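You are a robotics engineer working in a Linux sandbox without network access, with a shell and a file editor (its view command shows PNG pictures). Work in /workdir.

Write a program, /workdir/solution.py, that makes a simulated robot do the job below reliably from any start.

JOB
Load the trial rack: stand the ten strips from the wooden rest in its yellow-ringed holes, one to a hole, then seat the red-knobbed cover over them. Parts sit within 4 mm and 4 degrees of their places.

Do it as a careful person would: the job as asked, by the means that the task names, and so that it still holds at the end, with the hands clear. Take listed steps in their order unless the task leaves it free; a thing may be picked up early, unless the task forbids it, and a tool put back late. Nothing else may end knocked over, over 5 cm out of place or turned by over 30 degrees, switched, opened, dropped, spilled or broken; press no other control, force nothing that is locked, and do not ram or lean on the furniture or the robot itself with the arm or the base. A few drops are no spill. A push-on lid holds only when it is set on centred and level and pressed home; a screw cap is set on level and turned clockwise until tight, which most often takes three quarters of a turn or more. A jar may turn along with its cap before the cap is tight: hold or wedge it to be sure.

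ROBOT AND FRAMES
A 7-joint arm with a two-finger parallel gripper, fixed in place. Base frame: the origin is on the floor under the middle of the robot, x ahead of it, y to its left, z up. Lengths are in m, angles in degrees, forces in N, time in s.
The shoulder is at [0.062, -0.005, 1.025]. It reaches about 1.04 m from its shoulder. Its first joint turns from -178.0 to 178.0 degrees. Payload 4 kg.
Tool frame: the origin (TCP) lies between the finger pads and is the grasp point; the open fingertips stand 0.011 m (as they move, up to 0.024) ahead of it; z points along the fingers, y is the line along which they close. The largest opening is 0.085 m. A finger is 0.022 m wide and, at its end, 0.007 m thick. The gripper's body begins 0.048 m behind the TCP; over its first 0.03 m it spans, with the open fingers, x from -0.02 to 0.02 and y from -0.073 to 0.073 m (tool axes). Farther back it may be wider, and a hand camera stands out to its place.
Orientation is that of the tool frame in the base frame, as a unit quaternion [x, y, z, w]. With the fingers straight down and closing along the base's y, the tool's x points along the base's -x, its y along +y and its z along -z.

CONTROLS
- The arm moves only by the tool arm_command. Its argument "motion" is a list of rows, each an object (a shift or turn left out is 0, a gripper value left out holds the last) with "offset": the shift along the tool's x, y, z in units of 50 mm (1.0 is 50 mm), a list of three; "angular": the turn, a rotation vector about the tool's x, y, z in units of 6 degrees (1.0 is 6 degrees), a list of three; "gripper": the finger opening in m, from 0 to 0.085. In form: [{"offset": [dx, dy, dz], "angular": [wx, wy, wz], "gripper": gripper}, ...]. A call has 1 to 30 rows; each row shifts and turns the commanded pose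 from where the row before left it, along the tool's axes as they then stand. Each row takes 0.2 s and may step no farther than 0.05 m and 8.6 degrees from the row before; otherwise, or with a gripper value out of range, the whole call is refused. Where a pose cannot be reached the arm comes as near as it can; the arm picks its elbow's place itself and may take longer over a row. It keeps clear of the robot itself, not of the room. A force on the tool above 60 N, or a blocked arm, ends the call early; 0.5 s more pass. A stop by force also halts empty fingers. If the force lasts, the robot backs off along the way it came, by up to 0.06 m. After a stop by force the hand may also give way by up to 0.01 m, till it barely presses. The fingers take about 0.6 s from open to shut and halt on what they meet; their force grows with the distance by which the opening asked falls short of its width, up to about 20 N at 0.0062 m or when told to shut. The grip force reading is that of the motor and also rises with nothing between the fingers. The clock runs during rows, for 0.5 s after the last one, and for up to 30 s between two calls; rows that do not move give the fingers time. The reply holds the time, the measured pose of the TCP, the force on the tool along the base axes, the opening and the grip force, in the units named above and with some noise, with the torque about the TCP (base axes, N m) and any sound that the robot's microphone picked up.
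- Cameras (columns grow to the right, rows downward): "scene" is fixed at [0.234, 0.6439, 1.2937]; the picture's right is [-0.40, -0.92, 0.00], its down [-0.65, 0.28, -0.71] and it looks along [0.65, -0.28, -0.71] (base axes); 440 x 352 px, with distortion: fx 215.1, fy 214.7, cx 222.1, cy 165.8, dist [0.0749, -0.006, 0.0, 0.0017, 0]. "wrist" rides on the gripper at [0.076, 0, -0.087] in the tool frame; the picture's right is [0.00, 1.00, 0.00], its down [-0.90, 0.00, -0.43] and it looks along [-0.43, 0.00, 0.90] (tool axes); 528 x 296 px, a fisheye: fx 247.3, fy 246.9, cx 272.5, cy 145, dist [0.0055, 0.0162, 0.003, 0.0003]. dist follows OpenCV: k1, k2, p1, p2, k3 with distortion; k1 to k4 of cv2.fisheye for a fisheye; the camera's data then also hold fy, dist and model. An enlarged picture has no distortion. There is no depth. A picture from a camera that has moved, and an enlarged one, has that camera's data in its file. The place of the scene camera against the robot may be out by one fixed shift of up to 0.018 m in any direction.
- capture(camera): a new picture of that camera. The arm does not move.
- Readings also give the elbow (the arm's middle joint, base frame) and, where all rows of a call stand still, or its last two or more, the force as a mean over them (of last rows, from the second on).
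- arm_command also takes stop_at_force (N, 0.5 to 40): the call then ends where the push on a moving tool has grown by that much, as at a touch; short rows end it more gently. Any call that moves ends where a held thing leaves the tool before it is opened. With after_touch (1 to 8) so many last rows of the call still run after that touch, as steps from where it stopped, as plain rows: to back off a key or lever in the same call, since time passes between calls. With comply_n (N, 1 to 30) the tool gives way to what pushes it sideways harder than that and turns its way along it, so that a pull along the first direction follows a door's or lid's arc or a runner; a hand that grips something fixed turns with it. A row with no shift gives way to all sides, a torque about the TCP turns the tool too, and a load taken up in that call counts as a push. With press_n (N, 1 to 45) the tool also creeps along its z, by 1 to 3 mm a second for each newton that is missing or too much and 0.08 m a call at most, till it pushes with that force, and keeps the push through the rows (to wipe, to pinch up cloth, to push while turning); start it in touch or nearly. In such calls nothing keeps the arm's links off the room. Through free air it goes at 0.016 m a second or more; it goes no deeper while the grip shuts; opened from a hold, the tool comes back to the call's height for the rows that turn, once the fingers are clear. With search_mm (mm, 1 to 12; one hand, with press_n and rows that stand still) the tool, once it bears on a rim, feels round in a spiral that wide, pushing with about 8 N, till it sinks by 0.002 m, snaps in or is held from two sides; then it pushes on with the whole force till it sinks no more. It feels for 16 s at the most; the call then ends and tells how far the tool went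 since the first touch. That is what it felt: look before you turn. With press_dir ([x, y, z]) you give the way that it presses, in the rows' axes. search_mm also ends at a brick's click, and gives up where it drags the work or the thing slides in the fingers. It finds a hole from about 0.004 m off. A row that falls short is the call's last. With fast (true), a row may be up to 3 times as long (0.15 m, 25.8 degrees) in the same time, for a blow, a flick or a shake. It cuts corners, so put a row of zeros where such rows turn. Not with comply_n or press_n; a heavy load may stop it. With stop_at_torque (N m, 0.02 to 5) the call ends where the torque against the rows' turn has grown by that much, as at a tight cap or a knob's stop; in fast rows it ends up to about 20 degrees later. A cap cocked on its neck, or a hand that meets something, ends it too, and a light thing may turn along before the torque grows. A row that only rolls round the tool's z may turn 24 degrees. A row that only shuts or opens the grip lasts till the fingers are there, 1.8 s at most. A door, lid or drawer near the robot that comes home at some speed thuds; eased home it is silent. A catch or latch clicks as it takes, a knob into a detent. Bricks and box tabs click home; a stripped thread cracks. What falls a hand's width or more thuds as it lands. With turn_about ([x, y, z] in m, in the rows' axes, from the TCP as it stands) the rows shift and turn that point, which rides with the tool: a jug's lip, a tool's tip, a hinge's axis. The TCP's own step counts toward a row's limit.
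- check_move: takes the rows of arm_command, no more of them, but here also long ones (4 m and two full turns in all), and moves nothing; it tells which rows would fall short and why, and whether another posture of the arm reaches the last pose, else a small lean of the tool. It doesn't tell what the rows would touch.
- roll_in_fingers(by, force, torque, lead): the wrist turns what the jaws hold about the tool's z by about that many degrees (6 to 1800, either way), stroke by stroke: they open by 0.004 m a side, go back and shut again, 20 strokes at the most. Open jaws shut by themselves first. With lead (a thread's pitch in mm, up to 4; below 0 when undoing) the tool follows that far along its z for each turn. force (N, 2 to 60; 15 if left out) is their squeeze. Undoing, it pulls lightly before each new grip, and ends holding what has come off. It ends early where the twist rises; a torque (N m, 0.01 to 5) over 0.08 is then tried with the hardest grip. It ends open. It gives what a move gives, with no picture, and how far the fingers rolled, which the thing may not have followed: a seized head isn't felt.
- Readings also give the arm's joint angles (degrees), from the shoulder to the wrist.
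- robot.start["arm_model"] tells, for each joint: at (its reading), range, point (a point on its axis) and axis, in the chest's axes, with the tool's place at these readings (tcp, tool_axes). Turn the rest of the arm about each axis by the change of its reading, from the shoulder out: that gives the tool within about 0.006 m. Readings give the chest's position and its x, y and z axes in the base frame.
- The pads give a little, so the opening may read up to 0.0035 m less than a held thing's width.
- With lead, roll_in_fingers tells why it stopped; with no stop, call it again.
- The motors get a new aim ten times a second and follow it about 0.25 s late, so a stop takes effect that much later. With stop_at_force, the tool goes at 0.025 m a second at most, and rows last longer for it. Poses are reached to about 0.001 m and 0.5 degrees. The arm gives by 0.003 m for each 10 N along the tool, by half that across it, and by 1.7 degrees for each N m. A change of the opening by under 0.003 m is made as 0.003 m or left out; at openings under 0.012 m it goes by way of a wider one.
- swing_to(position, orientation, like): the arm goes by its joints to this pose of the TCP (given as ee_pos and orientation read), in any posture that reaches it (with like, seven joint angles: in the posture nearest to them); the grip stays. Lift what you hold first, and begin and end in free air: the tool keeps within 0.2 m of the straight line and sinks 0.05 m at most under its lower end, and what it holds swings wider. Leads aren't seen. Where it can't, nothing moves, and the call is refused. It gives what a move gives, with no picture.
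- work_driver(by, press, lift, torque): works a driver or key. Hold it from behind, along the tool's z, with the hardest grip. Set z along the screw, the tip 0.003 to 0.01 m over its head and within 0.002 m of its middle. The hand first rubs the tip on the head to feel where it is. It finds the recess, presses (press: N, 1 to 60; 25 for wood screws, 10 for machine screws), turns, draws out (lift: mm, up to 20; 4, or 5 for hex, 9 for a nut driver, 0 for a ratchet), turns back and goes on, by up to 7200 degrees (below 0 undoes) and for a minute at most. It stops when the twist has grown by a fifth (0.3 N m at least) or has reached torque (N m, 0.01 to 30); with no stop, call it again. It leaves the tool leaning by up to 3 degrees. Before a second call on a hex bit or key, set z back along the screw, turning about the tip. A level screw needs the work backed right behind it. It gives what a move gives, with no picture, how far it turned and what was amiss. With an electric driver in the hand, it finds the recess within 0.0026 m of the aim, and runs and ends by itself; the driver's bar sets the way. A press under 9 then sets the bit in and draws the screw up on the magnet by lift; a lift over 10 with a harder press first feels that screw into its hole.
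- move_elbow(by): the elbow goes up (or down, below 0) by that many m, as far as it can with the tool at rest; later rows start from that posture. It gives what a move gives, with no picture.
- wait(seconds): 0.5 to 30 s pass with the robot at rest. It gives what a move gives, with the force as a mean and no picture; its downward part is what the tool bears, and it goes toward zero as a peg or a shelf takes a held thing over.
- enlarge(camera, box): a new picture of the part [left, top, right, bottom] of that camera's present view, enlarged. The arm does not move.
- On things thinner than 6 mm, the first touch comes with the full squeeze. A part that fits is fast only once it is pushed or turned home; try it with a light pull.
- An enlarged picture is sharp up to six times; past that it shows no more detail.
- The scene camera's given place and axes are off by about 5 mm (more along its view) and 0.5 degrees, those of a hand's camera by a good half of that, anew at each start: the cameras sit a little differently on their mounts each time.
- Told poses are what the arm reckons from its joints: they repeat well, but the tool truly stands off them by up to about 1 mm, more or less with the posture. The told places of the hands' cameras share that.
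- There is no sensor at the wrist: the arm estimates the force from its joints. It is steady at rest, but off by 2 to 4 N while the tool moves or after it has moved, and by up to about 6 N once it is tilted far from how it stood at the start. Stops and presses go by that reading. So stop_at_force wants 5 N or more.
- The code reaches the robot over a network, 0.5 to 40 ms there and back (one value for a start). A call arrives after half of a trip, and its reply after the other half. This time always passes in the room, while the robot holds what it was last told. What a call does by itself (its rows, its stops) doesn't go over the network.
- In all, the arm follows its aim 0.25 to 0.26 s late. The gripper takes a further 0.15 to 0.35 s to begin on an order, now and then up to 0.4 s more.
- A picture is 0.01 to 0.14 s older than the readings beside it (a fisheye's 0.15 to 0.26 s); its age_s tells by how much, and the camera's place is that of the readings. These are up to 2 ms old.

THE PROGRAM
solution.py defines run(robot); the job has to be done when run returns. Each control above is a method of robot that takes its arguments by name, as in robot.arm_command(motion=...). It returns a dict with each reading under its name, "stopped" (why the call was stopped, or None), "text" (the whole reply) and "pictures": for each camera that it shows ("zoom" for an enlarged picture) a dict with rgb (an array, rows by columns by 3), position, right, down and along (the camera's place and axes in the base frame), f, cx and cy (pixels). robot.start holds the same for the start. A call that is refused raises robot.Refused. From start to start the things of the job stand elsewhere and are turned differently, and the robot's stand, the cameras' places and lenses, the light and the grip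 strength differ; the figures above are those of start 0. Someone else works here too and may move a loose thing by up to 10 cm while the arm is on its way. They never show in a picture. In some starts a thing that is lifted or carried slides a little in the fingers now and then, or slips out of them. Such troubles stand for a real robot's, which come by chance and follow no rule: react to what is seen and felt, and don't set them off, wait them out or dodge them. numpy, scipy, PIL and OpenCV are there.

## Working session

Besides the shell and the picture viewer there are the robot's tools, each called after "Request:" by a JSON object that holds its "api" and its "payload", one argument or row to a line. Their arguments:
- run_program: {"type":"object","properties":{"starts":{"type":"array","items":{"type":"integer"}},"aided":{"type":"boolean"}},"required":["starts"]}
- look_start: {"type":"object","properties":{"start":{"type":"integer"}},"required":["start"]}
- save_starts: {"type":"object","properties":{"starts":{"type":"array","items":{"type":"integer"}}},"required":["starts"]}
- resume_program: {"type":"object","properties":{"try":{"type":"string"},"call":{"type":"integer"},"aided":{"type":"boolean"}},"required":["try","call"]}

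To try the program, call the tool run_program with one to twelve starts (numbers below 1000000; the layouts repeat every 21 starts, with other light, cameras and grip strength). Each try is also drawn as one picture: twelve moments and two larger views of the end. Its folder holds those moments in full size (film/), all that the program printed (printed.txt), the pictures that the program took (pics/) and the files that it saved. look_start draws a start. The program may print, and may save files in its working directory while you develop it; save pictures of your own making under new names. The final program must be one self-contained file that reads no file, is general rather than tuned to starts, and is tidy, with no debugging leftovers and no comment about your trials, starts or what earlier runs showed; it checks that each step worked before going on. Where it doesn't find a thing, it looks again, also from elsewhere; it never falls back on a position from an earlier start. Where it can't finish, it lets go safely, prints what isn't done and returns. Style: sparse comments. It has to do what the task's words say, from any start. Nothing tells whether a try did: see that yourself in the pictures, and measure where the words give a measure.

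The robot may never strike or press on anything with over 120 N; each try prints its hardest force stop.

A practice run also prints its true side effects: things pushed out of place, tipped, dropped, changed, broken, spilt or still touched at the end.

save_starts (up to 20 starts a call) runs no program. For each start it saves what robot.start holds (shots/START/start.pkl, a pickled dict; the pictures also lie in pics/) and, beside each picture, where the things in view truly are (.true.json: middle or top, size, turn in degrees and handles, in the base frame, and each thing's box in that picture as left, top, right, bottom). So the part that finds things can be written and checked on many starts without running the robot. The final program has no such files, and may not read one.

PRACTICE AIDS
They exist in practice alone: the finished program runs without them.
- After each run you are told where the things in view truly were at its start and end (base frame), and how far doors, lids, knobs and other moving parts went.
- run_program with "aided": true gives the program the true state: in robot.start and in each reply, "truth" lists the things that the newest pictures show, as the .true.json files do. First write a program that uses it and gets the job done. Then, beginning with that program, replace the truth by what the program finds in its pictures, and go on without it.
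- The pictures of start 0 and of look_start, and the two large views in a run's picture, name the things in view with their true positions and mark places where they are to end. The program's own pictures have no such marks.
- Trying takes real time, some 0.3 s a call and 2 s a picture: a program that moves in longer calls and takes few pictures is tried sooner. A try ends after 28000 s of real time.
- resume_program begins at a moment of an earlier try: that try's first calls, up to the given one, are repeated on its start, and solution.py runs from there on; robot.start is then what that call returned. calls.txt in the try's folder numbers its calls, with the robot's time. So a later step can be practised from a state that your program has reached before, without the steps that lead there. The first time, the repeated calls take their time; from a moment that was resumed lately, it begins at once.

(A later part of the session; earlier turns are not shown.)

View /workdir/m1.png

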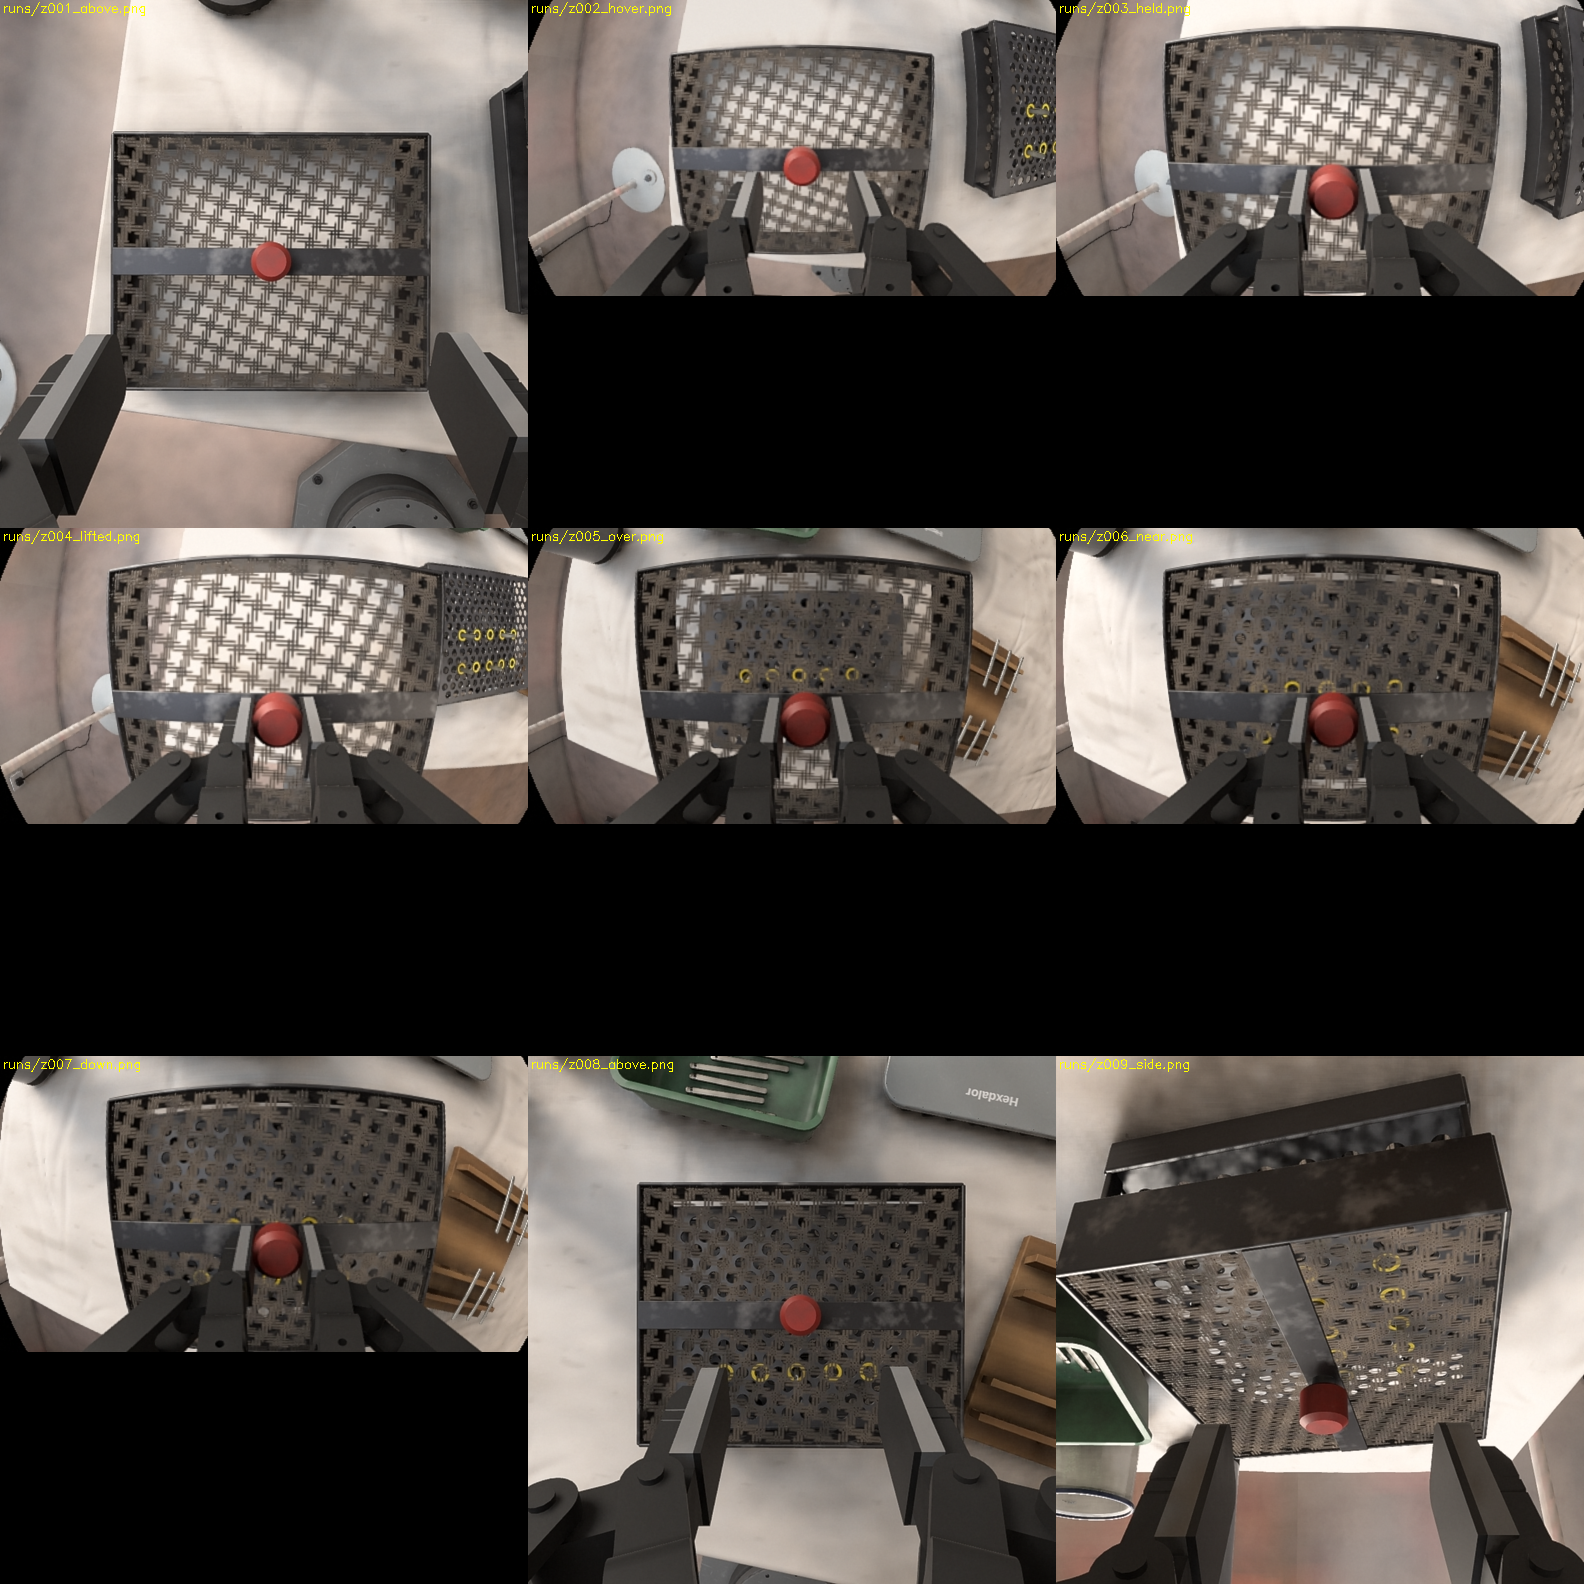

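```bash
cd /workdir; ls; ls runs
```

```text
kin.py
lib0.py
m1.png
m2.png
mont.py
pics
runs
shots
solution.py
start0
t1.py
t2.py
t3.py
t4.py
t5.py
002_start1
004_start2
005_start12
006_start13
007_start1
008_start22
009_start22
010_start22
011_start22
```

```bash
mkdir -p /workdir/src && cd /workdir/src && cat > a_core.py <<'E'
"""Stand ten strips in the ringed holes of the trial rack, then seat the cover."""
import cv2
import numpy as np
from scipy import ndimage
from scipy.optimize import least_squares
from scipy.spatial.transform import Rotation

MM = 0.001
UP = np.array([0.0, 0.0, 1.0])

# The hand, in tool axes.
LENS = np.array([0.0768, 0.0, -0.087])
SIGHT = np.array([-0.43, 0.0, 0.903])
PAD_HEEL = np.array([-0.011, 0.0, 0.024])
PAD_TOE = np.array([0.011, 0.0, 0.024])
CAMERA_CORNER = np.array([0.092, 0.0, -0.080])
WRIST_TO_TCP = 0.31
UPPER_ARM, FOREARM = 0.421, 0.314


class Trouble(Exception):
    """A step that cannot be completed."""


def unit(v):
    return v / np.linalg.norm(v, axis=-1, keepdims=True)


def level(heading):
    return np.array([np.cos(np.radians(heading)), np.sin(np.radians(heading)), 0.0])


def heading_of(v):
    return np.degrees(np.arctan2(v[1], v[0]))


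def wrap(angle, period=360):
    return (angle + period / 2) % period - period / 2


def spin(heading):
    return Rotation.from_euler('z', heading, degrees=True).as_matrix()


def attitude(heading, lean):
    """Tool axes with the camera toward heading; a positive lean points the fingers that way."""
    return Rotation.from_euler('ZY', [heading, -lean], degrees=True).as_matrix() @ np.diag([1.0, -1, -1])


def angle_between(a, b):
    return np.degrees(Rotation.from_matrix(a.T @ b).magnitude())


class Kinematics:
    """The arm's model, for choosing reachable poses and their postures."""

    def __init__(self, start):
        model = start['arm_model']
        axes, origin = np.array(start['chest axes']).T, np.array(start['chest position'])
        self.zero = np.radians(model['at'])
        self.low, self.high = np.radians(model['range']).T
        self.points = np.array(model['point']) @ axes.T + origin
        self.axes = unit(np.array(model['axis']) @ axes.T)
        self.tcp = axes @ model['tcp'] + origin
        self.tool = Rotation.from_matrix(axes @ np.array(model['tool_axes']).T).as_matrix()
        self.shoulder = np.r_[self.points[0, :2], self.points[1, 2]]

    def forward(self, q):
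        n = len(q)
        rot, shift = np.tile(np.eye(3), (n, 1, 1)), np.zeros((n, 3))
        points, axes = np.empty((n, 7, 3)), np.empty((n, 7, 3))
        for j in range(7):
            points[:, j], axes[:, j] = rot @ self.points[j] + shift, rot @ self.axes[j]
            rot = rot @ Rotation.from_rotvec(np.outer(q[:, j] - self.zero[j], self.axes[j])).as_matrix()
            shift = points[:, j] - rot @ self.points[j]
        return rot @ self.tcp + shift, rot @ self.tool, points, axes

    def _descend(self, p, R, q):
        for k in range(36):
            pos, rot, points, axes = self.forward(q)
            error = np.hstack([p - pos, 0.3 * Rotation.from_matrix(R @ rot.transpose(0, 2, 1)).as_rotvec()])
            J = np.concatenate([np.cross(axes, pos[:, None] - points), 0.3 * axes], 2).transpose(0, 2, 1)
            inverse = J.transpose(0, 2, 1) @ np.linalg.inv(J @ J.transpose(0, 2, 1) + 2e-4 * np.eye(6))
            step = (inverse @ error[..., None])[..., 0]
            if k < 28:
                pull = np.exp((self.low - q) / 0.25) - np.exp((q - self.high) / 0.25)
                pull[:, 2] -= 0.3 * q[:, 2]
                step += pull - (inverse @ J @ pull[..., None])[..., 0]
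            step *= np.minimum(1, 0.4 / (np.abs(step).max(1, keepdims=True) + 1e-9))
            q = np.clip(q + step, self.low, self.high)
        miss = np.linalg.norm(error, axis=1)
        margin = np.degrees(np.minimum(q - self.low, self.high - q)).min(1)
        return np.degrees(q), np.where(miss < 2 * MM, margin, -miss / MM)

    def solve(self, poses):
        """Elbow-up joint angles for each pose, and their margin to the limits (negative: out of reach)."""
        p, R = (np.array(part) for part in zip(*poses))
        wrist = p - WRIST_TO_TCP * R[:, :, 2] - self.shoulder
        far = np.linalg.norm(wrist, axis=1)
        d = np.clip(far, 0.25, 0.73)
        q = np.zeros((len(p), 7))
        q[:, 0] = np.arctan2(wrist[:, 1], wrist[:, 0])
        q[:, 1] = np.arccos(wrist[:, 2] / far) - np.arccos((d**2 + UPPER_ARM**2 - FOREARM**2) / (2 * UPPER_ARM * d))
        q[:, 3] = np.arccos((d**2 - UPPER_ARM**2 - FOREARM**2) / (2 * UPPER_ARM * FOREARM))
        trials = []
        for bend in (1.0, -0.7):
            q[:, 5] = bend
            trials.append(self._descend(p, R, q))
        (q1, m1), (q2, m2) = trials
        second = (m2 > m1 + 3) | ((m2 > m1 - 3) & (np.abs(q2[:, 4]) < np.abs(q1[:, 4])))
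        return np.where(second[:, None], q2, q1), np.where(second, m2, m1)

    def margin(self, poses):
        return self.solve(poses)[1]

    def bearing(self, point):
        return heading_of(point - self.shoulder)


class Arm:
    """Moves in base coordinates; p and R follow the pose that the robot was last told."""

    def __init__(self, robot):
        self.robot = robot
        self.kinematics = Kinematics(robot.start)
        self.reading = robot.start
        self.p, self.R = self.pose

    @property
    def pose(self):
        return np.array(self.reading['ee_pos']), Rotation.from_quat(self.reading['orientation']).as_matrix()

    @property
    def gap(self):
        return self.reading['finger_gap']

    def _rows(self, p, R, step, turn):
        shift = p - self.p
        rotation = Rotation.from_matrix(self.R.T @ R).as_rotvec()
        n = int(max(1, np.ceil(np.linalg.norm(shift) / step), np.ceil(np.degrees(np.linalg.norm(rotation)) / turn)))
        axes = [self.R @ Rotation.from_rotvec(rotation * i / n).as_matrix() for i in range(n)]
        return [{'offset': (a.T @ shift / n / 0.05).tolist(), 'angular': (np.degrees(rotation) / n / 6).tolist()}
                for a in axes]

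    def _send(self, rows, **options):
        for i in range(0, len(rows), 30):
            self.reading = self.robot.arm_command(motion=rows[i:i + 30], **options)
            if self.reading['stopped'] or 'out of reach' in self.reading['text']:
                self.p, self.R = self.pose
                return False
        return True

    def _arrived(self):
        p, R = self.pose
        return np.linalg.norm(p - self.p) < 2.5 * MM and angle_between(R, self.R) < 1.2

    def move(self, p, R=None, step=0.035, turn=7, grip=None):
        """Straight line through free air. Tells whether the tool got there."""
        R = self.R if R is None else R
        for _ in range(2):
            rows = self._rows(p, R, step, turn) + [{}]
            if grip is not None:
                rows[0]['gripper'] = grip
            if not self._send(rows):
                return False
            self.p, self.R = p, R
            if self._arrived():
                return True
            self.p, self.R = self.pose
        return False

    def feel(self, p, force, step=0.005):
        """Slow straight line that ends early at a touch. Tells whether it ran to its end."""
        rows = self._rows(p, self.R, max(step, np.linalg.norm(p - self.p) / 28), 7)
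        if not self._send(rows, stop_at_force=force):
            return False
        self.p = p
        return True

    def rise_to(self, z, **options):
        if self.p[2] >= z - MM:
            return True
        return self.move(np.r_[self.p[:2], z], **options)

    def grip(self, gap):
        self._send([{'gripper': gap}])

    def swing(self, p, R):
        q, _ = self.kinematics.solve([(p, R)])
        try:
            self.reading = self.robot.swing_to(position=p.tolist(), like=q[0].tolist(),
                                               orientation=Rotation.from_matrix(R).as_quat().tolist())
        except self.robot.Refused:
            return self.move(p, R)
        self.p, self.R = p, R
        if self.reading['stopped'] or not self._arrived():
            self.p, self.R = self.pose
            return self.move(p, R)
        return True

    def travel(self, p, R, height, grip=None):
        """Up to that height, across by the joints, and straight down."""
        self.rise_to(height)
        above = np.r_[p[:2], max(p[2], height)]
        return self.swing(above, R) and self.move(p, R, grip=grip)


class View:
    """A picture and its camera; mount is the wrist camera's shift and turn from its told place."""

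    def __init__(self, picture, mount=np.zeros(6)):
        self.picture = picture
        self.rgb = np.asarray(picture['rgb'], np.float32)
        axes = np.column_stack([picture[k] for k in ('right', 'down', 'along')])
        self.origin = picture['position'] + axes @ mount[:3]
        self.axes = axes @ Rotation.from_rotvec(mount[3:]).as_matrix()

    def project(self, points):
        return project(self.picture, (points - self.origin) @ self.axes)

    def sample(self, image, points):
        """Values of an image of this view at 3-d points; nan where they are out of sight."""
        u, v = np.moveaxis(self.project(points), -1, 0)
        if image.ndim == 3:
            return np.stack([self.sample(image[..., c], points) for c in range(image.shape[2])], -1)
        return ndimage.map_coordinates(image, [v, u], order=1, cval=np.nan)


def project(picture, local):
    x, y, z = np.moveaxis(local, -1, 0)
    r = np.hypot(x, y) + 1e-12
    model = picture.get('model')
    if model == 'fisheye':
        t = np.arctan2(r, z)
        scale = t * np.polyval([*picture['dist'][::-1], 1], t**2) / r
    else:
        scale = 1 / np.maximum(z, 1e-6)
        if model:
            scale = scale * np.polyval([*picture['dist'][1::-1], 1], np.minimum(r * scale, 2.5)**2)
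    return np.stack([picture['cx'] + picture['f'] * scale * x,
                     picture['cy'] + picture.get('fy', picture['f']) * scale * y], -1)


class Eye:
    """The wrist camera."""

    def __init__(self, arm):
        self.arm = arm
        self.mount = np.zeros(6)
        self.lens = arm.robot.start['pictures']['wrist']
        p, R = arm.pose
        first = View(self.lens)
        self.offset, self.axes = R.T @ (first.origin - p), R.T @ first.axes

    def wide(self):
        return View(self.arm.robot.capture(camera='wrist')['pictures']['wrist'], self.mount)

    def close(self, points, border=6):
        """An enlarged picture that holds these points."""
        p, R = self.arm.pose
        uv = project(self.lens, ((np.array(points) - p) @ R - self.offset) @ self.axes)
        height, width = self.lens['rgb'].shape[:2]
        half = int(np.clip(np.ptp(uv, axis=0).max() / 2 + border, 44, height // 2))
        u, v = np.clip((uv.min(0) + uv.max(0)) / 2, half, [width - half, height - half]).astype(int).tolist()
        reply = self.arm.robot.enlarge(camera='wrist', box=[u - half, v - half, u + half, v + half])
        return View(reply['pictures']['zoom'], self.mount)


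def looking_at(point, heading, lean, distance):
    R = attitude(heading, lean)
    return point - R @ (SIGHT * distance + LENS), R
E
cat > d_collect.py <<'E'
import pickle
def run(robot):
    arm=Arm(robot); eye=Eye(arm); K=arm.kinematics; n=[0]; last=[None]
    oc,oe=robot.capture,robot.enlarge
    def cap(**k): last[0]=oc(**k); return last[0]
    def enl(**k): last[0]=oe(**k); return last[0]
    robot.capture,robot.enlarge=cap,enl
    def keep(v,tag,**extra):
        n[0]+=1; T=last[0]['truth']
        pickle.dump(dict(picture=v.picture,truth=T,pose=arm.pose,gap=arm.gap,**extra),open(f'v{n[0]:03d}_{tag}.pkl','wb'))
        if tag in('lifted','over','in','placed'):
            S=[t for t in T if t['name']=='test strip' and (t['tilt']>0 or t['centre'][2]!=0.779) and not (t['centre'][2]==0.789 and t['tilt']==90 and tag!='in')]
            p,R=arm.pose
            log.append(f"{n[0]} {tag} gap {arm.gap} "+str([(np.round(R.T@(t['centre']-p)/MM-extra['mid']/MM,1).tolist(),t['tilt'],t['centre']) for t in S]))
        return T
    log=[]
    def get(T,name): return [t for t in T if t['name']==name]
    T0=robot.start['truth']; rk=get(T0,'trial rack')[0]
    b=K.bearing(np.array(rk['centre']))
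    arm.rise_to(1.09)
    arm.swing(K.shoulder*[1,1,0]+0.43*level(b)+1.1*UP,attitude(b,30)); arm.move(arm.p)
    T=keep(eye.wide(),'overview')
    rk=(get(T,'trial rack') or [rk])[0]; cv=(get(T,'trial cover') or get(T0,'trial cover'))[0]
    def hol(rk): 
        c=np.array(rk['centre'])+[0,0,0.025]
        return np.array([c+spin(rk['yaw'])@[0.00325+(i-2)*0.026,r*0.0393,0] for r in (1,0) for i in range(5)])
    def box(c,h): return [c+[x,y,0] for x in(-h,h) for y in(-h,h)]
    c=np.array(cv['centre'])+[0,0,0.008]; bc=K.bearing(c)
    arm.swing(*looking_at(c,bc,30,0.4)); arm.move(*looking_at(c,bc,30,0.3)); keep(eye.close(box(c,0.11)),'cover')
    arm.rise_to(1.08)
    c=np.array(rk['centre'])+[0,0,0.025]
    arm.travel(*looking_at(c,b,25,0.28),1.08); T=keep(eye.close(box(c,0.11)),'rack')
    rk=get(T,'trial rack')[0]; holes=hol(rk); mid=holes.mean(0)
    for h,l in [(45,20),(-100,-25)]:
        arm.travel(*looking_at(mid,b+h,l,0.22),0.97); keep(eye.close(holes,12),'rings')
    S=get(T,'test strip')+get(T0,'test strip')
    rest=np.mean([t['centre'] for t in S],0)
    arm.travel(*looking_at(rest,K.bearing(rest),25,0.27),0.97); T=keep(eye.close(box(rest,0.11)),'rest')
    S=get(T,'test strip'); S.sort(key=lambda t:np.linalg.norm(t['centre'][:2]-K.shoulder[:2]))
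    hd=b-120; holes=sorted(holes,key=lambda p:p@level(hd))
    for s,hole in zip([S[0],S[-1],S[4]],holes):
        sc=np.array(s['centre']); h=s['yaw']; d=level(h)
        def grasp(mu):
            R=attitude(h,mu); x=0.011-0.009/np.tan(np.radians(mu))
            return sc-d*(0.032-x)-0.009*UP-R@PAD_HEEL,R
        mus=[45,42,39,36,33,30]; m=K.margin([grasp(mu) for mu in mus]); mu=mus[np.argmax(m>3)]
        p,R=grasp(mu); log.append(f'-- mu {mu}')
        ok=arm.travel(p+0.035*UP,R,0.97,grip=0.014)
        T=keep(eye.close([sc-0.04*d,sc+0.04*d]),'hover',strip=s)
        s2=min(get(T,'test strip'),key=lambda t:np.linalg.norm(t['centre']-sc))
        if np.linalg.norm(s2['centre']-sc)>0.002: log.append(f'MOVED {s} {s2} {get(T,"wooden rest")}'); continue
        ok=ok and arm.move(p,step=0.01); arm.grip(0)
        p,R=arm.pose; tip=R.T@(sc+d*0.032-p); ax=R.T@d; ms=tip-0.032*ax
        def ends(): p,R=arm.pose; return [p+R@(tip+0.008*ax),p+R@(tip-0.072*ax)]
        keep(eye.close(ends()),'gripped',mid=ms,ax=ax)
        arm.rise_to(0.97,step=0.025); keep(eye.close(ends()),'lifted',mid=ms,ax=ax)
        R=attitude(hd,mu-90); p=hole-R@tip
        ok=arm.travel(p+0.02*UP,R,0.97) and ok
        T=keep(eye.close(ends()+[hole-0.01*UP]),'over',mid=ms,ax=ax,hole=hole)
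        rk2=get(T,'trial rack')
        if rk2 and np.linalg.norm(np.array(rk2[0]['centre'])-rk['centre'])>0.002: log.append(f'MOVED {rk} {rk2}'); break
        st=min(get(T,'test strip'),key=lambda t:np.linalg.norm(t['centre']-arm.p))
        if st['tilt']<86 or np.linalg.norm(st['centre']-(hole+0.052*UP))>0.003: 
            log.append('SLID'); robot.wait(seconds=3); keep(eye.close(ends()+[hole-0.01*UP]),'over',mid=ms,ax=ax,hole=hole)
            pp,R=grasp(mu); arm.travel(pp+0.02*UP,R,0.97);  keep(eye.close(ends()),'lifted',mid=ms,ax=ax); arm.move(pp+0.004*UP,step=0.01); arm.grip(0.014); continue
        arm.move(p+0.004*UP,step=0.01)
        low=min((p+R@PAD_TOE)[2]-0.8025,(p+R@CAMERA_CORNER)[2]-0.806,0.0425)
        ok=arm.feel(p-low*UP,12) and ok
        arm.grip(0.012); arm.move(arm.p+0.06*UP,step=0.015)
        keep(eye.close([hole-0.01*UP,hole+0.03*UP],20),'placed',mid=ms,hole=hole)
        log.append(f'ok {ok} depth {low:.4f} {arm.reading["joint angles"]}')
    arm.travel(*looking_at(mid,b-110,-15,0.2),0.97); keep(eye.close(holes,14),'check')
    open('log.txt','w').write('\n'.join(log))
E
cat a_core.py d_collect.py > ../solution.py
```

```text
(no output)
```

Request:
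{"api": "run_program", "payload": {
  "starts": [1,7,10,12,18,19],
  "aided": true
}}

```text
start 1: the program ran to its end; ended at 122 s after 81 calls; force stops 0; side effects: none; picture: runs/012_start1/film.png
truly, at the start (base frame, m): trial rack middle [0.692, 0.111, 0.775], turned 102.0 degrees; test strip middle [0.66, -0.055, 0.779], turned -6.0 degrees; test strip middle [0.654, -0.083, 0.779], turned -9.0 degrees; test strip middle [0.648, -0.11, 0.779], turned -9.0 degrees; test strip middle [0.646, -0.138, 0.779], turned -11.0 degrees; test strip middle [0.64, -0.166, 0.779], turned -5.0 degrees; test strip middle [0.758, -0.069, 0.779], turned -9.0 degrees; test strip middle [0.753, -0.096, 0.779], turned -5.0 degrees; test strip middle [0.752, -0.124, 0.779], turned -6.0 degrees; test strip middle [0.745, -0.152, 0.779], turned -8.0 degrees; test strip middle [0.743, -0.18, 0.779], turned -10.0 degrees; trial cover middle [0.606, 0.37, 0.782], turned 98.0 degrees; flask cup middle [0.82, 0.425, 0.982], turned 90.0 degrees; vacuum flask middle [0.82, 0.425, 0.876], turned 90.0 degrees
truly, at the end (base frame, m): trial rack middle [0.692, 0.111, 0.775], turned 102.0 degrees; test strip middle [0.66, -0.055, 0.779], turned -6.0 degrees; test strip middle [0.654, -0.083, 0.779], turned -9.0 degrees; test strip middle [0.681, 0.165, 0.789], turned -63.0 degrees; test strip middle [0.646, -0.138, 0.779], turned -11.0 degrees; test strip middle [0.698, 0.151, 0.81], turned -135.0 degrees; test strip middle [0.758, -0.069, 0.779], turned -9.0 degrees; test strip middle [0.753, -0.096, 0.779], turned -5.0 degrees; test strip middle [0.752, -0.124, 0.779], turned -6.0 degrees; test strip middle [0.745, -0.152, 0.779], turned -8.0 degrees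; test strip middle [0.643, 0.157, 0.789], turned -63.0 degrees; trial cover middle [0.606, 0.37, 0.782], turned 98.0 degrees; wooden rest middle [0.7, -0.117, 0.764], turned -98.0 degrees; top-up tub middle [0.88, 0.2, 0.775], turned 88.0 degrees; spare strip middle [0.886, 0.193, 0.755], turned 92.0 degrees; spare strip middle [0.895, 0.182, 0.755], turned 90.0 degrees

start 7: the program ran to its end; ended at 134 s after 78 calls; force stops 0; side effects: none; picture: runs/012_start7/film.png
truly, at the start (base frame, m): trial rack middle [0.486, -0.47, 0.775], turned 84.0 degrees; test strip middle [0.327, -0.553, 0.779], turned -111.0 degrees; test strip middle [0.301, -0.541, 0.779], turned -114.0 degrees; test strip middle [0.277, -0.527, 0.779], turned -113.0 degrees; test strip middle [0.25, -0.519, 0.779], turned -115.0 degrees; test strip middle [0.225, -0.506, 0.779], turned -109.0 degrees; test strip middle [0.289, -0.644, 0.779], turned -114.0 degrees; test strip middle [0.263, -0.633, 0.779], turned -110.0 degrees; test strip middle [0.237, -0.624, 0.779], turned -110.0 degrees; test strip middle [0.212, -0.611, 0.779], turned -113.0 degrees; test strip middle [0.185, -0.602, 0.779], turned -115.0 degrees; trial cover middle [0.78, -0.478, 0.782], turned 81.0 degrees; wooden rest middle [0.257, -0.576, 0.764], turned 158.0 degrees; heaped strip middle [-0.073, -0.618, 0.754], turned -2.0 degrees; heaped strip middle [-0.08, -0.617, 0.759], turned 27.0 degrees; heaped strip middle [-0.084, -0.618, 0.757], turned -6.0 degrees
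truly, at the end (base frame, m): trial rack middle [0.486, -0.47, 0.775], turned 84.0 degrees; test strip middle [0.488, -0.467, 0.789], turned -165.0 degrees; test strip middle [0.301, -0.541, 0.779], turned -114.0 degrees; test strip middle [0.277, -0.527, 0.779], turned -113.0 degrees; test strip middle [0.25, -0.519, 0.779], turned -115.0 degrees; test strip middle [0.49, -0.417, 0.789], turned 31.0 degrees; test strip middle [0.49, -0.441, 0.789], turned -99.0 degrees; trial cover middle [0.78, -0.478, 0.782], turned 81.0 degrees; wooden rest middle [0.257, -0.576, 0.764], turned 158.0 degrees; top-up tub middle [0.6, -0.73, 0.775], turned -2.0 degrees; spare strip middle [0.592, -0.736, 0.755], turned 2.0 degrees; spare strip middle [0.608, -0.726, 0.755], turned 3.0 degrees; spare strip middle [0.581, -0.745, 0.755], turned 0.0 degrees; spare strip middle [0.589, -0.755, 0.755], turned -1.0 degrees; spare strip middle [0.586, -0.765, 0.755], turned -3.0 degrees; digital scale middle [0.4, -0.83, 0.759], turned 0.0 degrees

start 10: the program ran to its end; ended at 133 s after 81 calls; force stops 0; side effects: none; picture: runs/012_start10/film.png
truly, at the start (base frame, m): trial rack middle [0.724, 0.093, 0.775], turned 87.0 degrees; test strip middle [0.636, -0.167, 0.779], turned -36.0 degrees; test strip middle [0.619, -0.19, 0.779], turned -30.0 degrees; test strip middle [0.767, -0.153, 0.779], turned -35.0 degrees; test strip middle [0.75, -0.175, 0.779], turned -30.0 degrees; test strip middle [0.737, -0.2, 0.779], turned -31.0 degrees; test strip middle [0.719, -0.222, 0.779], turned -33.0 degrees; test strip middle [0.705, -0.246, 0.779], turned -36.0 degrees; trial cover middle [0.693, 0.366, 0.782], turned -83.0 degrees; wooden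 rest middle [0.693, -0.172, 0.764], turned -123.0 degrees
truly, at the end (base frame, m): trial rack middle [0.724, 0.093, 0.775], turned 87.0 degrees; test strip middle [0.684, -0.099, 0.779], turned -31.0 degrees; test strip middle [0.757, 0.143, 0.803], turned 173.0 degrees; test strip middle [0.688, 0.15, 0.789], turned 68.0 degrees; trial cover middle [0.693, 0.366, 0.782], turned -83.0 degrees; wooden rest middle [0.693, -0.172, 0.764], turned -123.0 degrees; top-up tub middle [0.93, 0.2, 0.775], turned 88.0 degrees; spare strip middle [0.945, 0.182, 0.755], turned 90.0 degrees; spare strip middle [0.955, 0.189, 0.755], turned 89.0 degrees; spare strip middle [0.965, 0.186, 0.755], turned 87.0 degrees; digital scale middle [1.03, 0.0, 0.759], turned 90.0 degrees; vacuum flask middle [0.87, 0.425, 0.876], turned 90.0 degrees; enamel mug middle [0.965, 0.36, 0.79], turned 50.0 degrees; flask cup middle [0.87, 0.425, 0.982], turned 90.0 degrees; digital scale tare button middle [1.116, 0.055, 0.769], slid to -0.0 (shut 0.0, open 0.002); counting tub middle [1.1, 0.2, 0.775], turned 93.0 degrees
truly, parts that move: digital scale tare button slides from 0 (shut) to 2 (open) mm: -0 at the start, -0 to -0 on the way, -0 at the end

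start 12: the program ran to its end; ended at 133 s after 78 calls; force stops 0; side effects: none; picture: runs/012_start12/film.png
truly, at the start (base frame, m): trial rack middle [0.564, 0.127, 0.775], turned -76.0 degrees; test strip middle [0.546, -0.044, 0.779], turned -22.0 degrees; test strip middle [0.534, -0.069, 0.779], turned -25.0 degrees; test strip middle [0.52, -0.094, 0.779], turned -24.0 degrees; test strip middle [0.51, -0.12, 0.779], turned -26.0 degrees; test strip middle [0.497, -0.145, 0.779], turned -21.0 degrees; test strip middle [0.592, -0.186, 0.779], turned -26.0 degrees; trial cover middle [0.598, 0.403, 0.782], turned 98.0 degrees; wooden rest middle [0.568, -0.115, 0.764], turned -114.0 degrees
truly, at the end (base frame, m): trial rack middle [0.564, 0.127, 0.775], turned -76.0 degrees; test strip middle [0.597, 0.158, 0.789], turned 74.0 degrees; test strip middle [0.534, -0.069, 0.779], turned -25.0 degrees; test strip middle [0.603, 0.198, 0.78], turned 48.0 degrees; test strip middle [0.552, 0.174, 0.789], turned -118.0 degrees; trial cover middle [0.598, 0.403, 0.782], turned 98.0 degrees; wooden rest middle [0.568, -0.115, 0.764], turned -114.0 degrees; spare strip middle [0.816, 0.256, 0.755], turned 90.0 degrees; top-up tub middle [0.83, 0.25, 0.775], turned 88.0 degrees; spare strip middle [0.826, 0.258, 0.755], turned 93.0 degrees; spare strip middle [0.836, 0.243, 0.755], turned 92.0 degrees; spare strip middle [0.845, 0.232, 0.755], turned 90.0 degrees; spare strip middle [0.855, 0.239, 0.755], turned 89.0 degrees; spare strip middle [0.865, 0.236, 0.755], turned 87.0 degrees; digital scale middle [0.93, 0.05, 0.759], turned 90.0 degrees; vacuum flask middle [0.77, 0.475, 0.876], turned 90.0 degrees

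start 18: the program ran to its end; ended at 148 s after 79 calls; force stops 0; side effects: none; picture: runs/012_start18/film.png
truly, at the start (base frame, m): trial rack middle [0.64, 0.135, 0.775], turned -179.0 degrees; test strip middle [0.498, -0.049, 0.779], turned 14.0 degrees; test strip middle [0.502, -0.076, 0.779], turned 10.0 degrees; test strip middle [0.505, -0.104, 0.779], turned 11.0 degrees; test strip middle [0.513, -0.131, 0.779], turned 9.0 degrees; test strip middle [0.517, -0.159, 0.779], turned 15.0 degrees; test strip middle [0.595, -0.029, 0.779], turned 10.0 degrees; test strip middle [0.6, -0.056, 0.779], turned 15.0 degrees; test strip middle [0.608, -0.083, 0.779], turned 14.0 degrees; test strip middle [0.611, -0.111, 0.779], turned 12.0 degrees; test strip middle [0.618, -0.138, 0.779], turned 9.0 degrees; trial cover middle [0.582, 0.366, 0.782], turned 174.0 degrees; wooden rest middle [0.557, -0.094, 0.764], turned -78.0 degrees
truly, at the end (base frame, m): trial rack middle [0.64, 0.135, 0.775], turned -179.0 degrees; test strip middle [0.688, 0.135, 0.789], turned 178.0 degrees; test strip middle [0.502, -0.076, 0.779], turned 10.0 degrees; test strip middle [0.505, -0.104, 0.779], turned 11.0 degrees; test strip middle [0.513, -0.131, 0.779], turned 9.0 degrees; test strip middle [0.637, 0.134, 0.789], turned -107.0 degrees; test strip middle [0.595, -0.029, 0.779], turned 10.0 degrees; test strip middle [0.6, -0.056, 0.779], turned 15.0 degrees; test strip middle [0.608, -0.083, 0.779], turned 14.0 degrees; test strip middle [0.662, 0.135, 0.789], turned 178.0 degrees; trial cover middle [0.582, 0.366, 0.782], turned 174.0 degrees; wooden rest middle [0.557, -0.094, 0.764], turned -78.0 degrees; top-up tub middle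 [0.83, 0.25, 0.775], turned 88.0 degrees; spare strip middle [0.836, 0.243, 0.755], turned 92.0 degrees; spare strip middle [0.845, 0.232, 0.755], turned 90.0 degrees; spare strip middle [0.826, 0.258, 0.755], turned 93.0 degrees

start 19: the program ran to its end; ended at 130 s after 79 calls; force stops 0; side effects: none; picture: runs/012_start19/film.png
truly, at the start (base frame, m): trial rack middle [0.668, 0.235, 0.775], turned -113.0 degrees; test strip middle [0.556, 0.051, 0.779], turned -7.0 degrees; test strip middle [0.55, 0.023, 0.779], turned -11.0 degrees; test strip middle [0.542, -0.004, 0.779], turned -10.0 degrees; test strip middle [0.54, -0.032, 0.779], turned -12.0 degrees; test strip middle [0.533, -0.059, 0.779], turned -6.0 degrees; test strip middle [0.654, 0.035, 0.779], turned -11.0 degrees; trial cover middle [0.628, 0.503, 0.782], turned -79.0 degrees
truly, at the end (base frame, m): trial rack middle [0.668, 0.235, 0.775], turned -113.0 degrees; test strip middle [0.676, 0.256, 0.789], turned -139.0 degrees; test strip middle [0.55, 0.023, 0.779], turned -11.0 degrees; test strip middle [0.686, 0.28, 0.789], turned -139.0 degrees; test strip middle [0.723, 0.263, 0.789], turned -139.0 degrees; test strip middle [0.648, 0.007, 0.779], turned -6.0 degrees; trial cover middle [0.628, 0.503, 0.782], turned -79.0 degrees; wooden rest middle [0.594, -0.012, 0.764], turned -99.0 degrees; top-up tub middle [0.88, 0.35, 0.775], turned 88.0 degrees; spare strip middle [0.885, 0.343, 0.755], turned 92.0 degrees; spare strip middle [0.895, 0.332, 0.755], turned 90.0 degrees; spare strip middle [0.876, 0.358, 0.755], turned 93.0 degrees; spare strip middle [0.905, 0.339, 0.755], turned 89.0 degrees; spare strip middle [0.915, 0.336,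 0.755], turned 87.0 degrees; digital scale middle [0.98, 0.15, 0.759], turned 90.0 degrees; enamel mug middle [0.915, 0.51, 0.79], turned 50.0 degrees
```

```bash
cd /workdir; for d in $(ls -d runs/* | tail -6); do echo "#### $d"; cut -c1-200 $d/log.txt; echo; tail -3 $d/printed.txt; done
```

```text
#### runs/012_start1
-- mu 45
9 lifted gap 0.0053 [([-0.6, -0.1, -0.7], 0, [0.647, -0.11, 0.955])]
10 over gap 0.0053 [([-1.0, -0.4, -0.6], 90, [0.681, 0.165, 0.853])]
11 placed gap 0.0121 []
ok True depth 0.0425 [-4.5, 46.5, 2.5, 84.5, -60.2, 54.8, -64.4]
-- mu 45
14 lifted gap 0.0053 [([-0.6, 0.3, 0.3], 0, [0.743, -0.18, 0.954])]
15 over gap 0.0053 [([-0.6, -1.0, 0.0], 90, [0.643, 0.157, 0.852])]
16 placed gap 0.0121 []
ok True depth 0.0425 [-10.3, 43.2, -4.7, 92.8, -58.0, 49.7, -61.3]
-- mu 45
19 lifted gap 0.0053 [([0.5, -0.5, 0.3], 0, [0.64, -0.166, 0.955])]
20 over gap 0.0053 [([-0.2, -1.1, 0.1], 90, [0.687, 0.139, 0.852])]
21 placed gap 0.0121 [([47.1, -7.6, 68.5], 34, [0.698, 0.151, 0.81])]
ok False depth 0.0425 [-5.5, 44.2, 5.7, 80.1, -57.4, 61.8, -69.0]

#### runs/012_start10
-- mu 45
9 lifted gap 0.0053 [([-0.1, -0.2, -0.1], 0, [0.619, -0.19, 0.955])]
10 over gap 0.0053 [([0.8, 1.0, 0.4], 90, [0.726, 0.148, 0.851])]
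11 placed gap 0.0121 [([60.0, -28.9, 67.2], 90, [0.757, 0.142, 0.803])]
ok False depth 0.0425 [-8.6, 47.7, -3.0, 72.8, -50.9, 57.5, -77.4]
-- mu 45
14 lifted gap 0.0053 [([-233.3, -235.7, -19.3], 90, [0.757, 0.142, 0.803]), ([0.1, -0.4, -0.1], 0, [0.767, -0.153, 0.955])]
15 over gap 0.0053 [([21.4, -68.2, 47.5], 90, [0.757, 0.142, 0.803]), ([1.8, 0.7, 0.9], 90, [0.686, 0.15, 0.85])]
16 placed gap 0.0121 [([19.3, -67.2, 46.1], 90, [0.757, 0.143, 0.803])]
ok True depth 0.0425 [-9.0, 46.9, -2.9, 84.2, -56.9, 51.9, -66.5]
-- mu 45
19 lifted gap 0.0053 [([-0.4, 0.6, -0.1], 0, [0.683, -0.098, 0.955]), ([-150.0, -244.5, 64.4], 90, [0.757, 0.143, 0.803])]
20 over gap 0.0053 [([2.3, 1.6, 1.8], 90, [0.724, 0.123, 0.849]), ([13.2, -21.5, 56.2], 90, [0.757, 0.143, 0.803])]
SLID
21 over gap 0.0053 [([2.3, 1.6, 1.8], 90, [0.724, 0.123, 0.849]), ([13.2, -21.5, 56.2], 90, [0.757, 0.143, 0.803])]
22 lifted gap 0.0053 [([1.2, 0.6, 1.1], 0, [0.685, -0.099, 0.799]), ([-40.3, -243.8, -46.6], 90, [0.757, 0.143, 0.803])]

#### runs/012_start12
-- mu 30
9 lifted gap 0.0053 [([-0.0, 0.9, 0.5], 0, [0.497, -0.146, 0.953])]
10 over gap 0.0053 [([-1.0, 1.3, 2.0], 93, [0.59, 0.186, 0.852])]
11 placed gap 0.012 [([87.9, -7.5, 70.7], 137, [0.603, 0.198, 0.78])]
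ok False depth 0.0252 [-14.0, 41.5, -4.0, 102.8, -72.9, 61.1, -41.5]
-- mu 45
14 lifted gap 0.0053 [([-229.8, -241.1, 17.0], 137, [0.603, 0.198, 0.78]), ([0.6, -0.3, 0.2], 0, [0.638, -0.084, 0.955])]
15 over gap 0.0053 [([24.6, -42.1, 77.1], 137, [0.603, 0.198, 0.78]), ([0.7, 0.2, 0.6], 90, [0.552, 0.174, 0.851])]
16 placed gap 0.012 [([23.3, -41.4, 75.1], 137, [0.603, 0.198, 0.78])]
ok True depth 0.0425 [-9.7, 36.4, -3.8, 108.3, -63.8, 48.3, -49.1]
-- mu 42
19 lifted gap 0.0053 [([0.2, -0.2, 0.9], 0, [0.546, -0.044, 0.954]), ([-144.4, -245.8, 105.0], 137, [0.603, 0.198, 0.78])]
20 over gap 0.0053 [([1.0, 0.2, 0.5], 90, [0.596, 0.158, 0.851]), ([26.8, 4.5, 78.0], 137, [0.603, 0.198, 0.78])]
21 placed gap 0.012 [([24.6, 5.1, 76.0], 137, [0.603, 0.198, 0.78])]
ok True depth 0.0425 [-12.4, 41.8, -4.2, 99.6, -62.2, 52.8, -50.5]

#### runs/012_start18
-- mu 33
9 lifted gap 0.0052 [([0.3, 0.8, 0.5], 0, [0.499, -0.049, 0.953])]
10 over gap 0.0052 [([1.0, 0.0, -0.2], 90, [0.688, 0.135, 0.851])]
11 placed gap 0.012 []
ok True depth 0.0316 [-5.4, 52.6, 14.4, 81.0, -75.2, 73.9, -50.5]
-- mu 45
14 lifted gap 0.0052 [([0.1, 0.3, 0.2], 0, [0.618, -0.138, 0.954])]
15 over gap 0.0052 [([0.7, 0.4, 0.2], 90, [0.662, 0.135, 0.851])]
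16 placed gap 0.012 []
ok True depth 0.0425 [-11.7, 46.6, -3.5, 84.8, -53.8, 56.2, -62.9]
-- mu 45
19 lifted gap 0.0052 [([-0.4, 0.1, -0.3], 0, [0.516, -0.159, 0.954])]
20 over gap 0.0052 [([0.7, -0.1, 0.1], 90, [0.637, 0.134, 0.851])]
21 placed gap 0.012 []
ok True depth 0.0425 [-12.4, 44.0, -3.6, 90.5, -55.2, 54.5, -59.8]

#### runs/012_start19
-- mu 33
9 lifted gap 0.0053 [([0.6, 0.2, -0.7], 0, [0.533, -0.059, 0.954])]
10 over gap 0.0053 [([0.8, 0.7, 0.3], 90, [0.686, 0.28, 0.851])]
11 placed gap 0.0121 []
ok True depth 0.0317 [-3.2, 54.7, -7.2, 75.3, -63.1, 59.2, -60.2]
-- mu 45
14 lifted gap 0.0053 [([0.1, -1.4, 0.4], 0, [0.655, 0.036, 0.955])]
15 over gap 0.0053 [([0.5, 0.0, -0.2], 89, [0.723, 0.264, 0.852])]
16 placed gap 0.0121 []
ok True depth 0.0425 [1.8, 56.9, -2.6, 61.2, -48.9, 61.8, -77.6]
-- mu 42
19 lifted gap 0.0053 [([-0.2, 0.5, 0.2], 0, [0.556, 0.051, 0.954])]
20 over gap 0.0053 [([-0.2, 0.5, -0.2], 90, [0.677, 0.256, 0.852])]
21 placed gap 0.0121 []
ok True depth 0.0425 [-1.1, 51.7, -4.5, 75.8, -54.7, 57.2, -66.9]

#### runs/012_start7
-- mu 45
9 lifted gap 0.0053 [([1.0, -1.7, -0.6], 5, [0.227, -0.506, 0.956])]
10 over gap 0.0053 [([0.1, 0.4, 1.5], 90, [0.493, -0.414, 0.851])]
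11 placed gap 0.0121 [([74.9, -1.3, 72.2], 93, [0.49, -0.417, 0.789])]
ok False depth 0.0425 [-67.1, 39.0, -1.2, 90.7, -55.8, 55.5, -65.7]
-- mu 45
14 lifted gap 0.0053 [([-320.5, -91.3, -87.9], 93, [0.49, -0.417, 0.789]), ([0.8, -1.4, 0.6], 3, [0.29, -0.645, 0.954])]
15 over gap 0.0053 [([39.5, 22.6, 48.9], 93, [0.49, -0.417, 0.789]), ([-0.0, 0.1, 2.3], 90, [0.49, -0.44, 0.85])]
16 placed gap 0.0121 [([38.5, 23.4, 47.3], 93, [0.49, -0.417, 0.789])]
ok True depth 0.0425 [-69.4, 45.2, -2.2, 87.8, -56.5, 54.0, -62.1]
-- mu 45
19 lifted gap 0.0053 [([1.2, -2.0, -0.1], 3, [0.328, -0.554, 0.955]), ([-247.6, -104.3, -14.6], 93, [0.49, -0.417, 0.789])]
20 over gap 0.0053 [([0.2, -0.4, 1.7], 90, [0.487, -0.467, 0.851]), ([34.6, 47.9, 54.9], 93, [0.49, -0.417, 0.789])]
21 placed gap 0.0121 [([32.3, 47.7, 52.6], 93, [0.49, -0.417, 0.789])]
ok True depth 0.0425 [-70.6, 47.7, -2.1, 82.4, -54.6, 56.6, -64.2]
```

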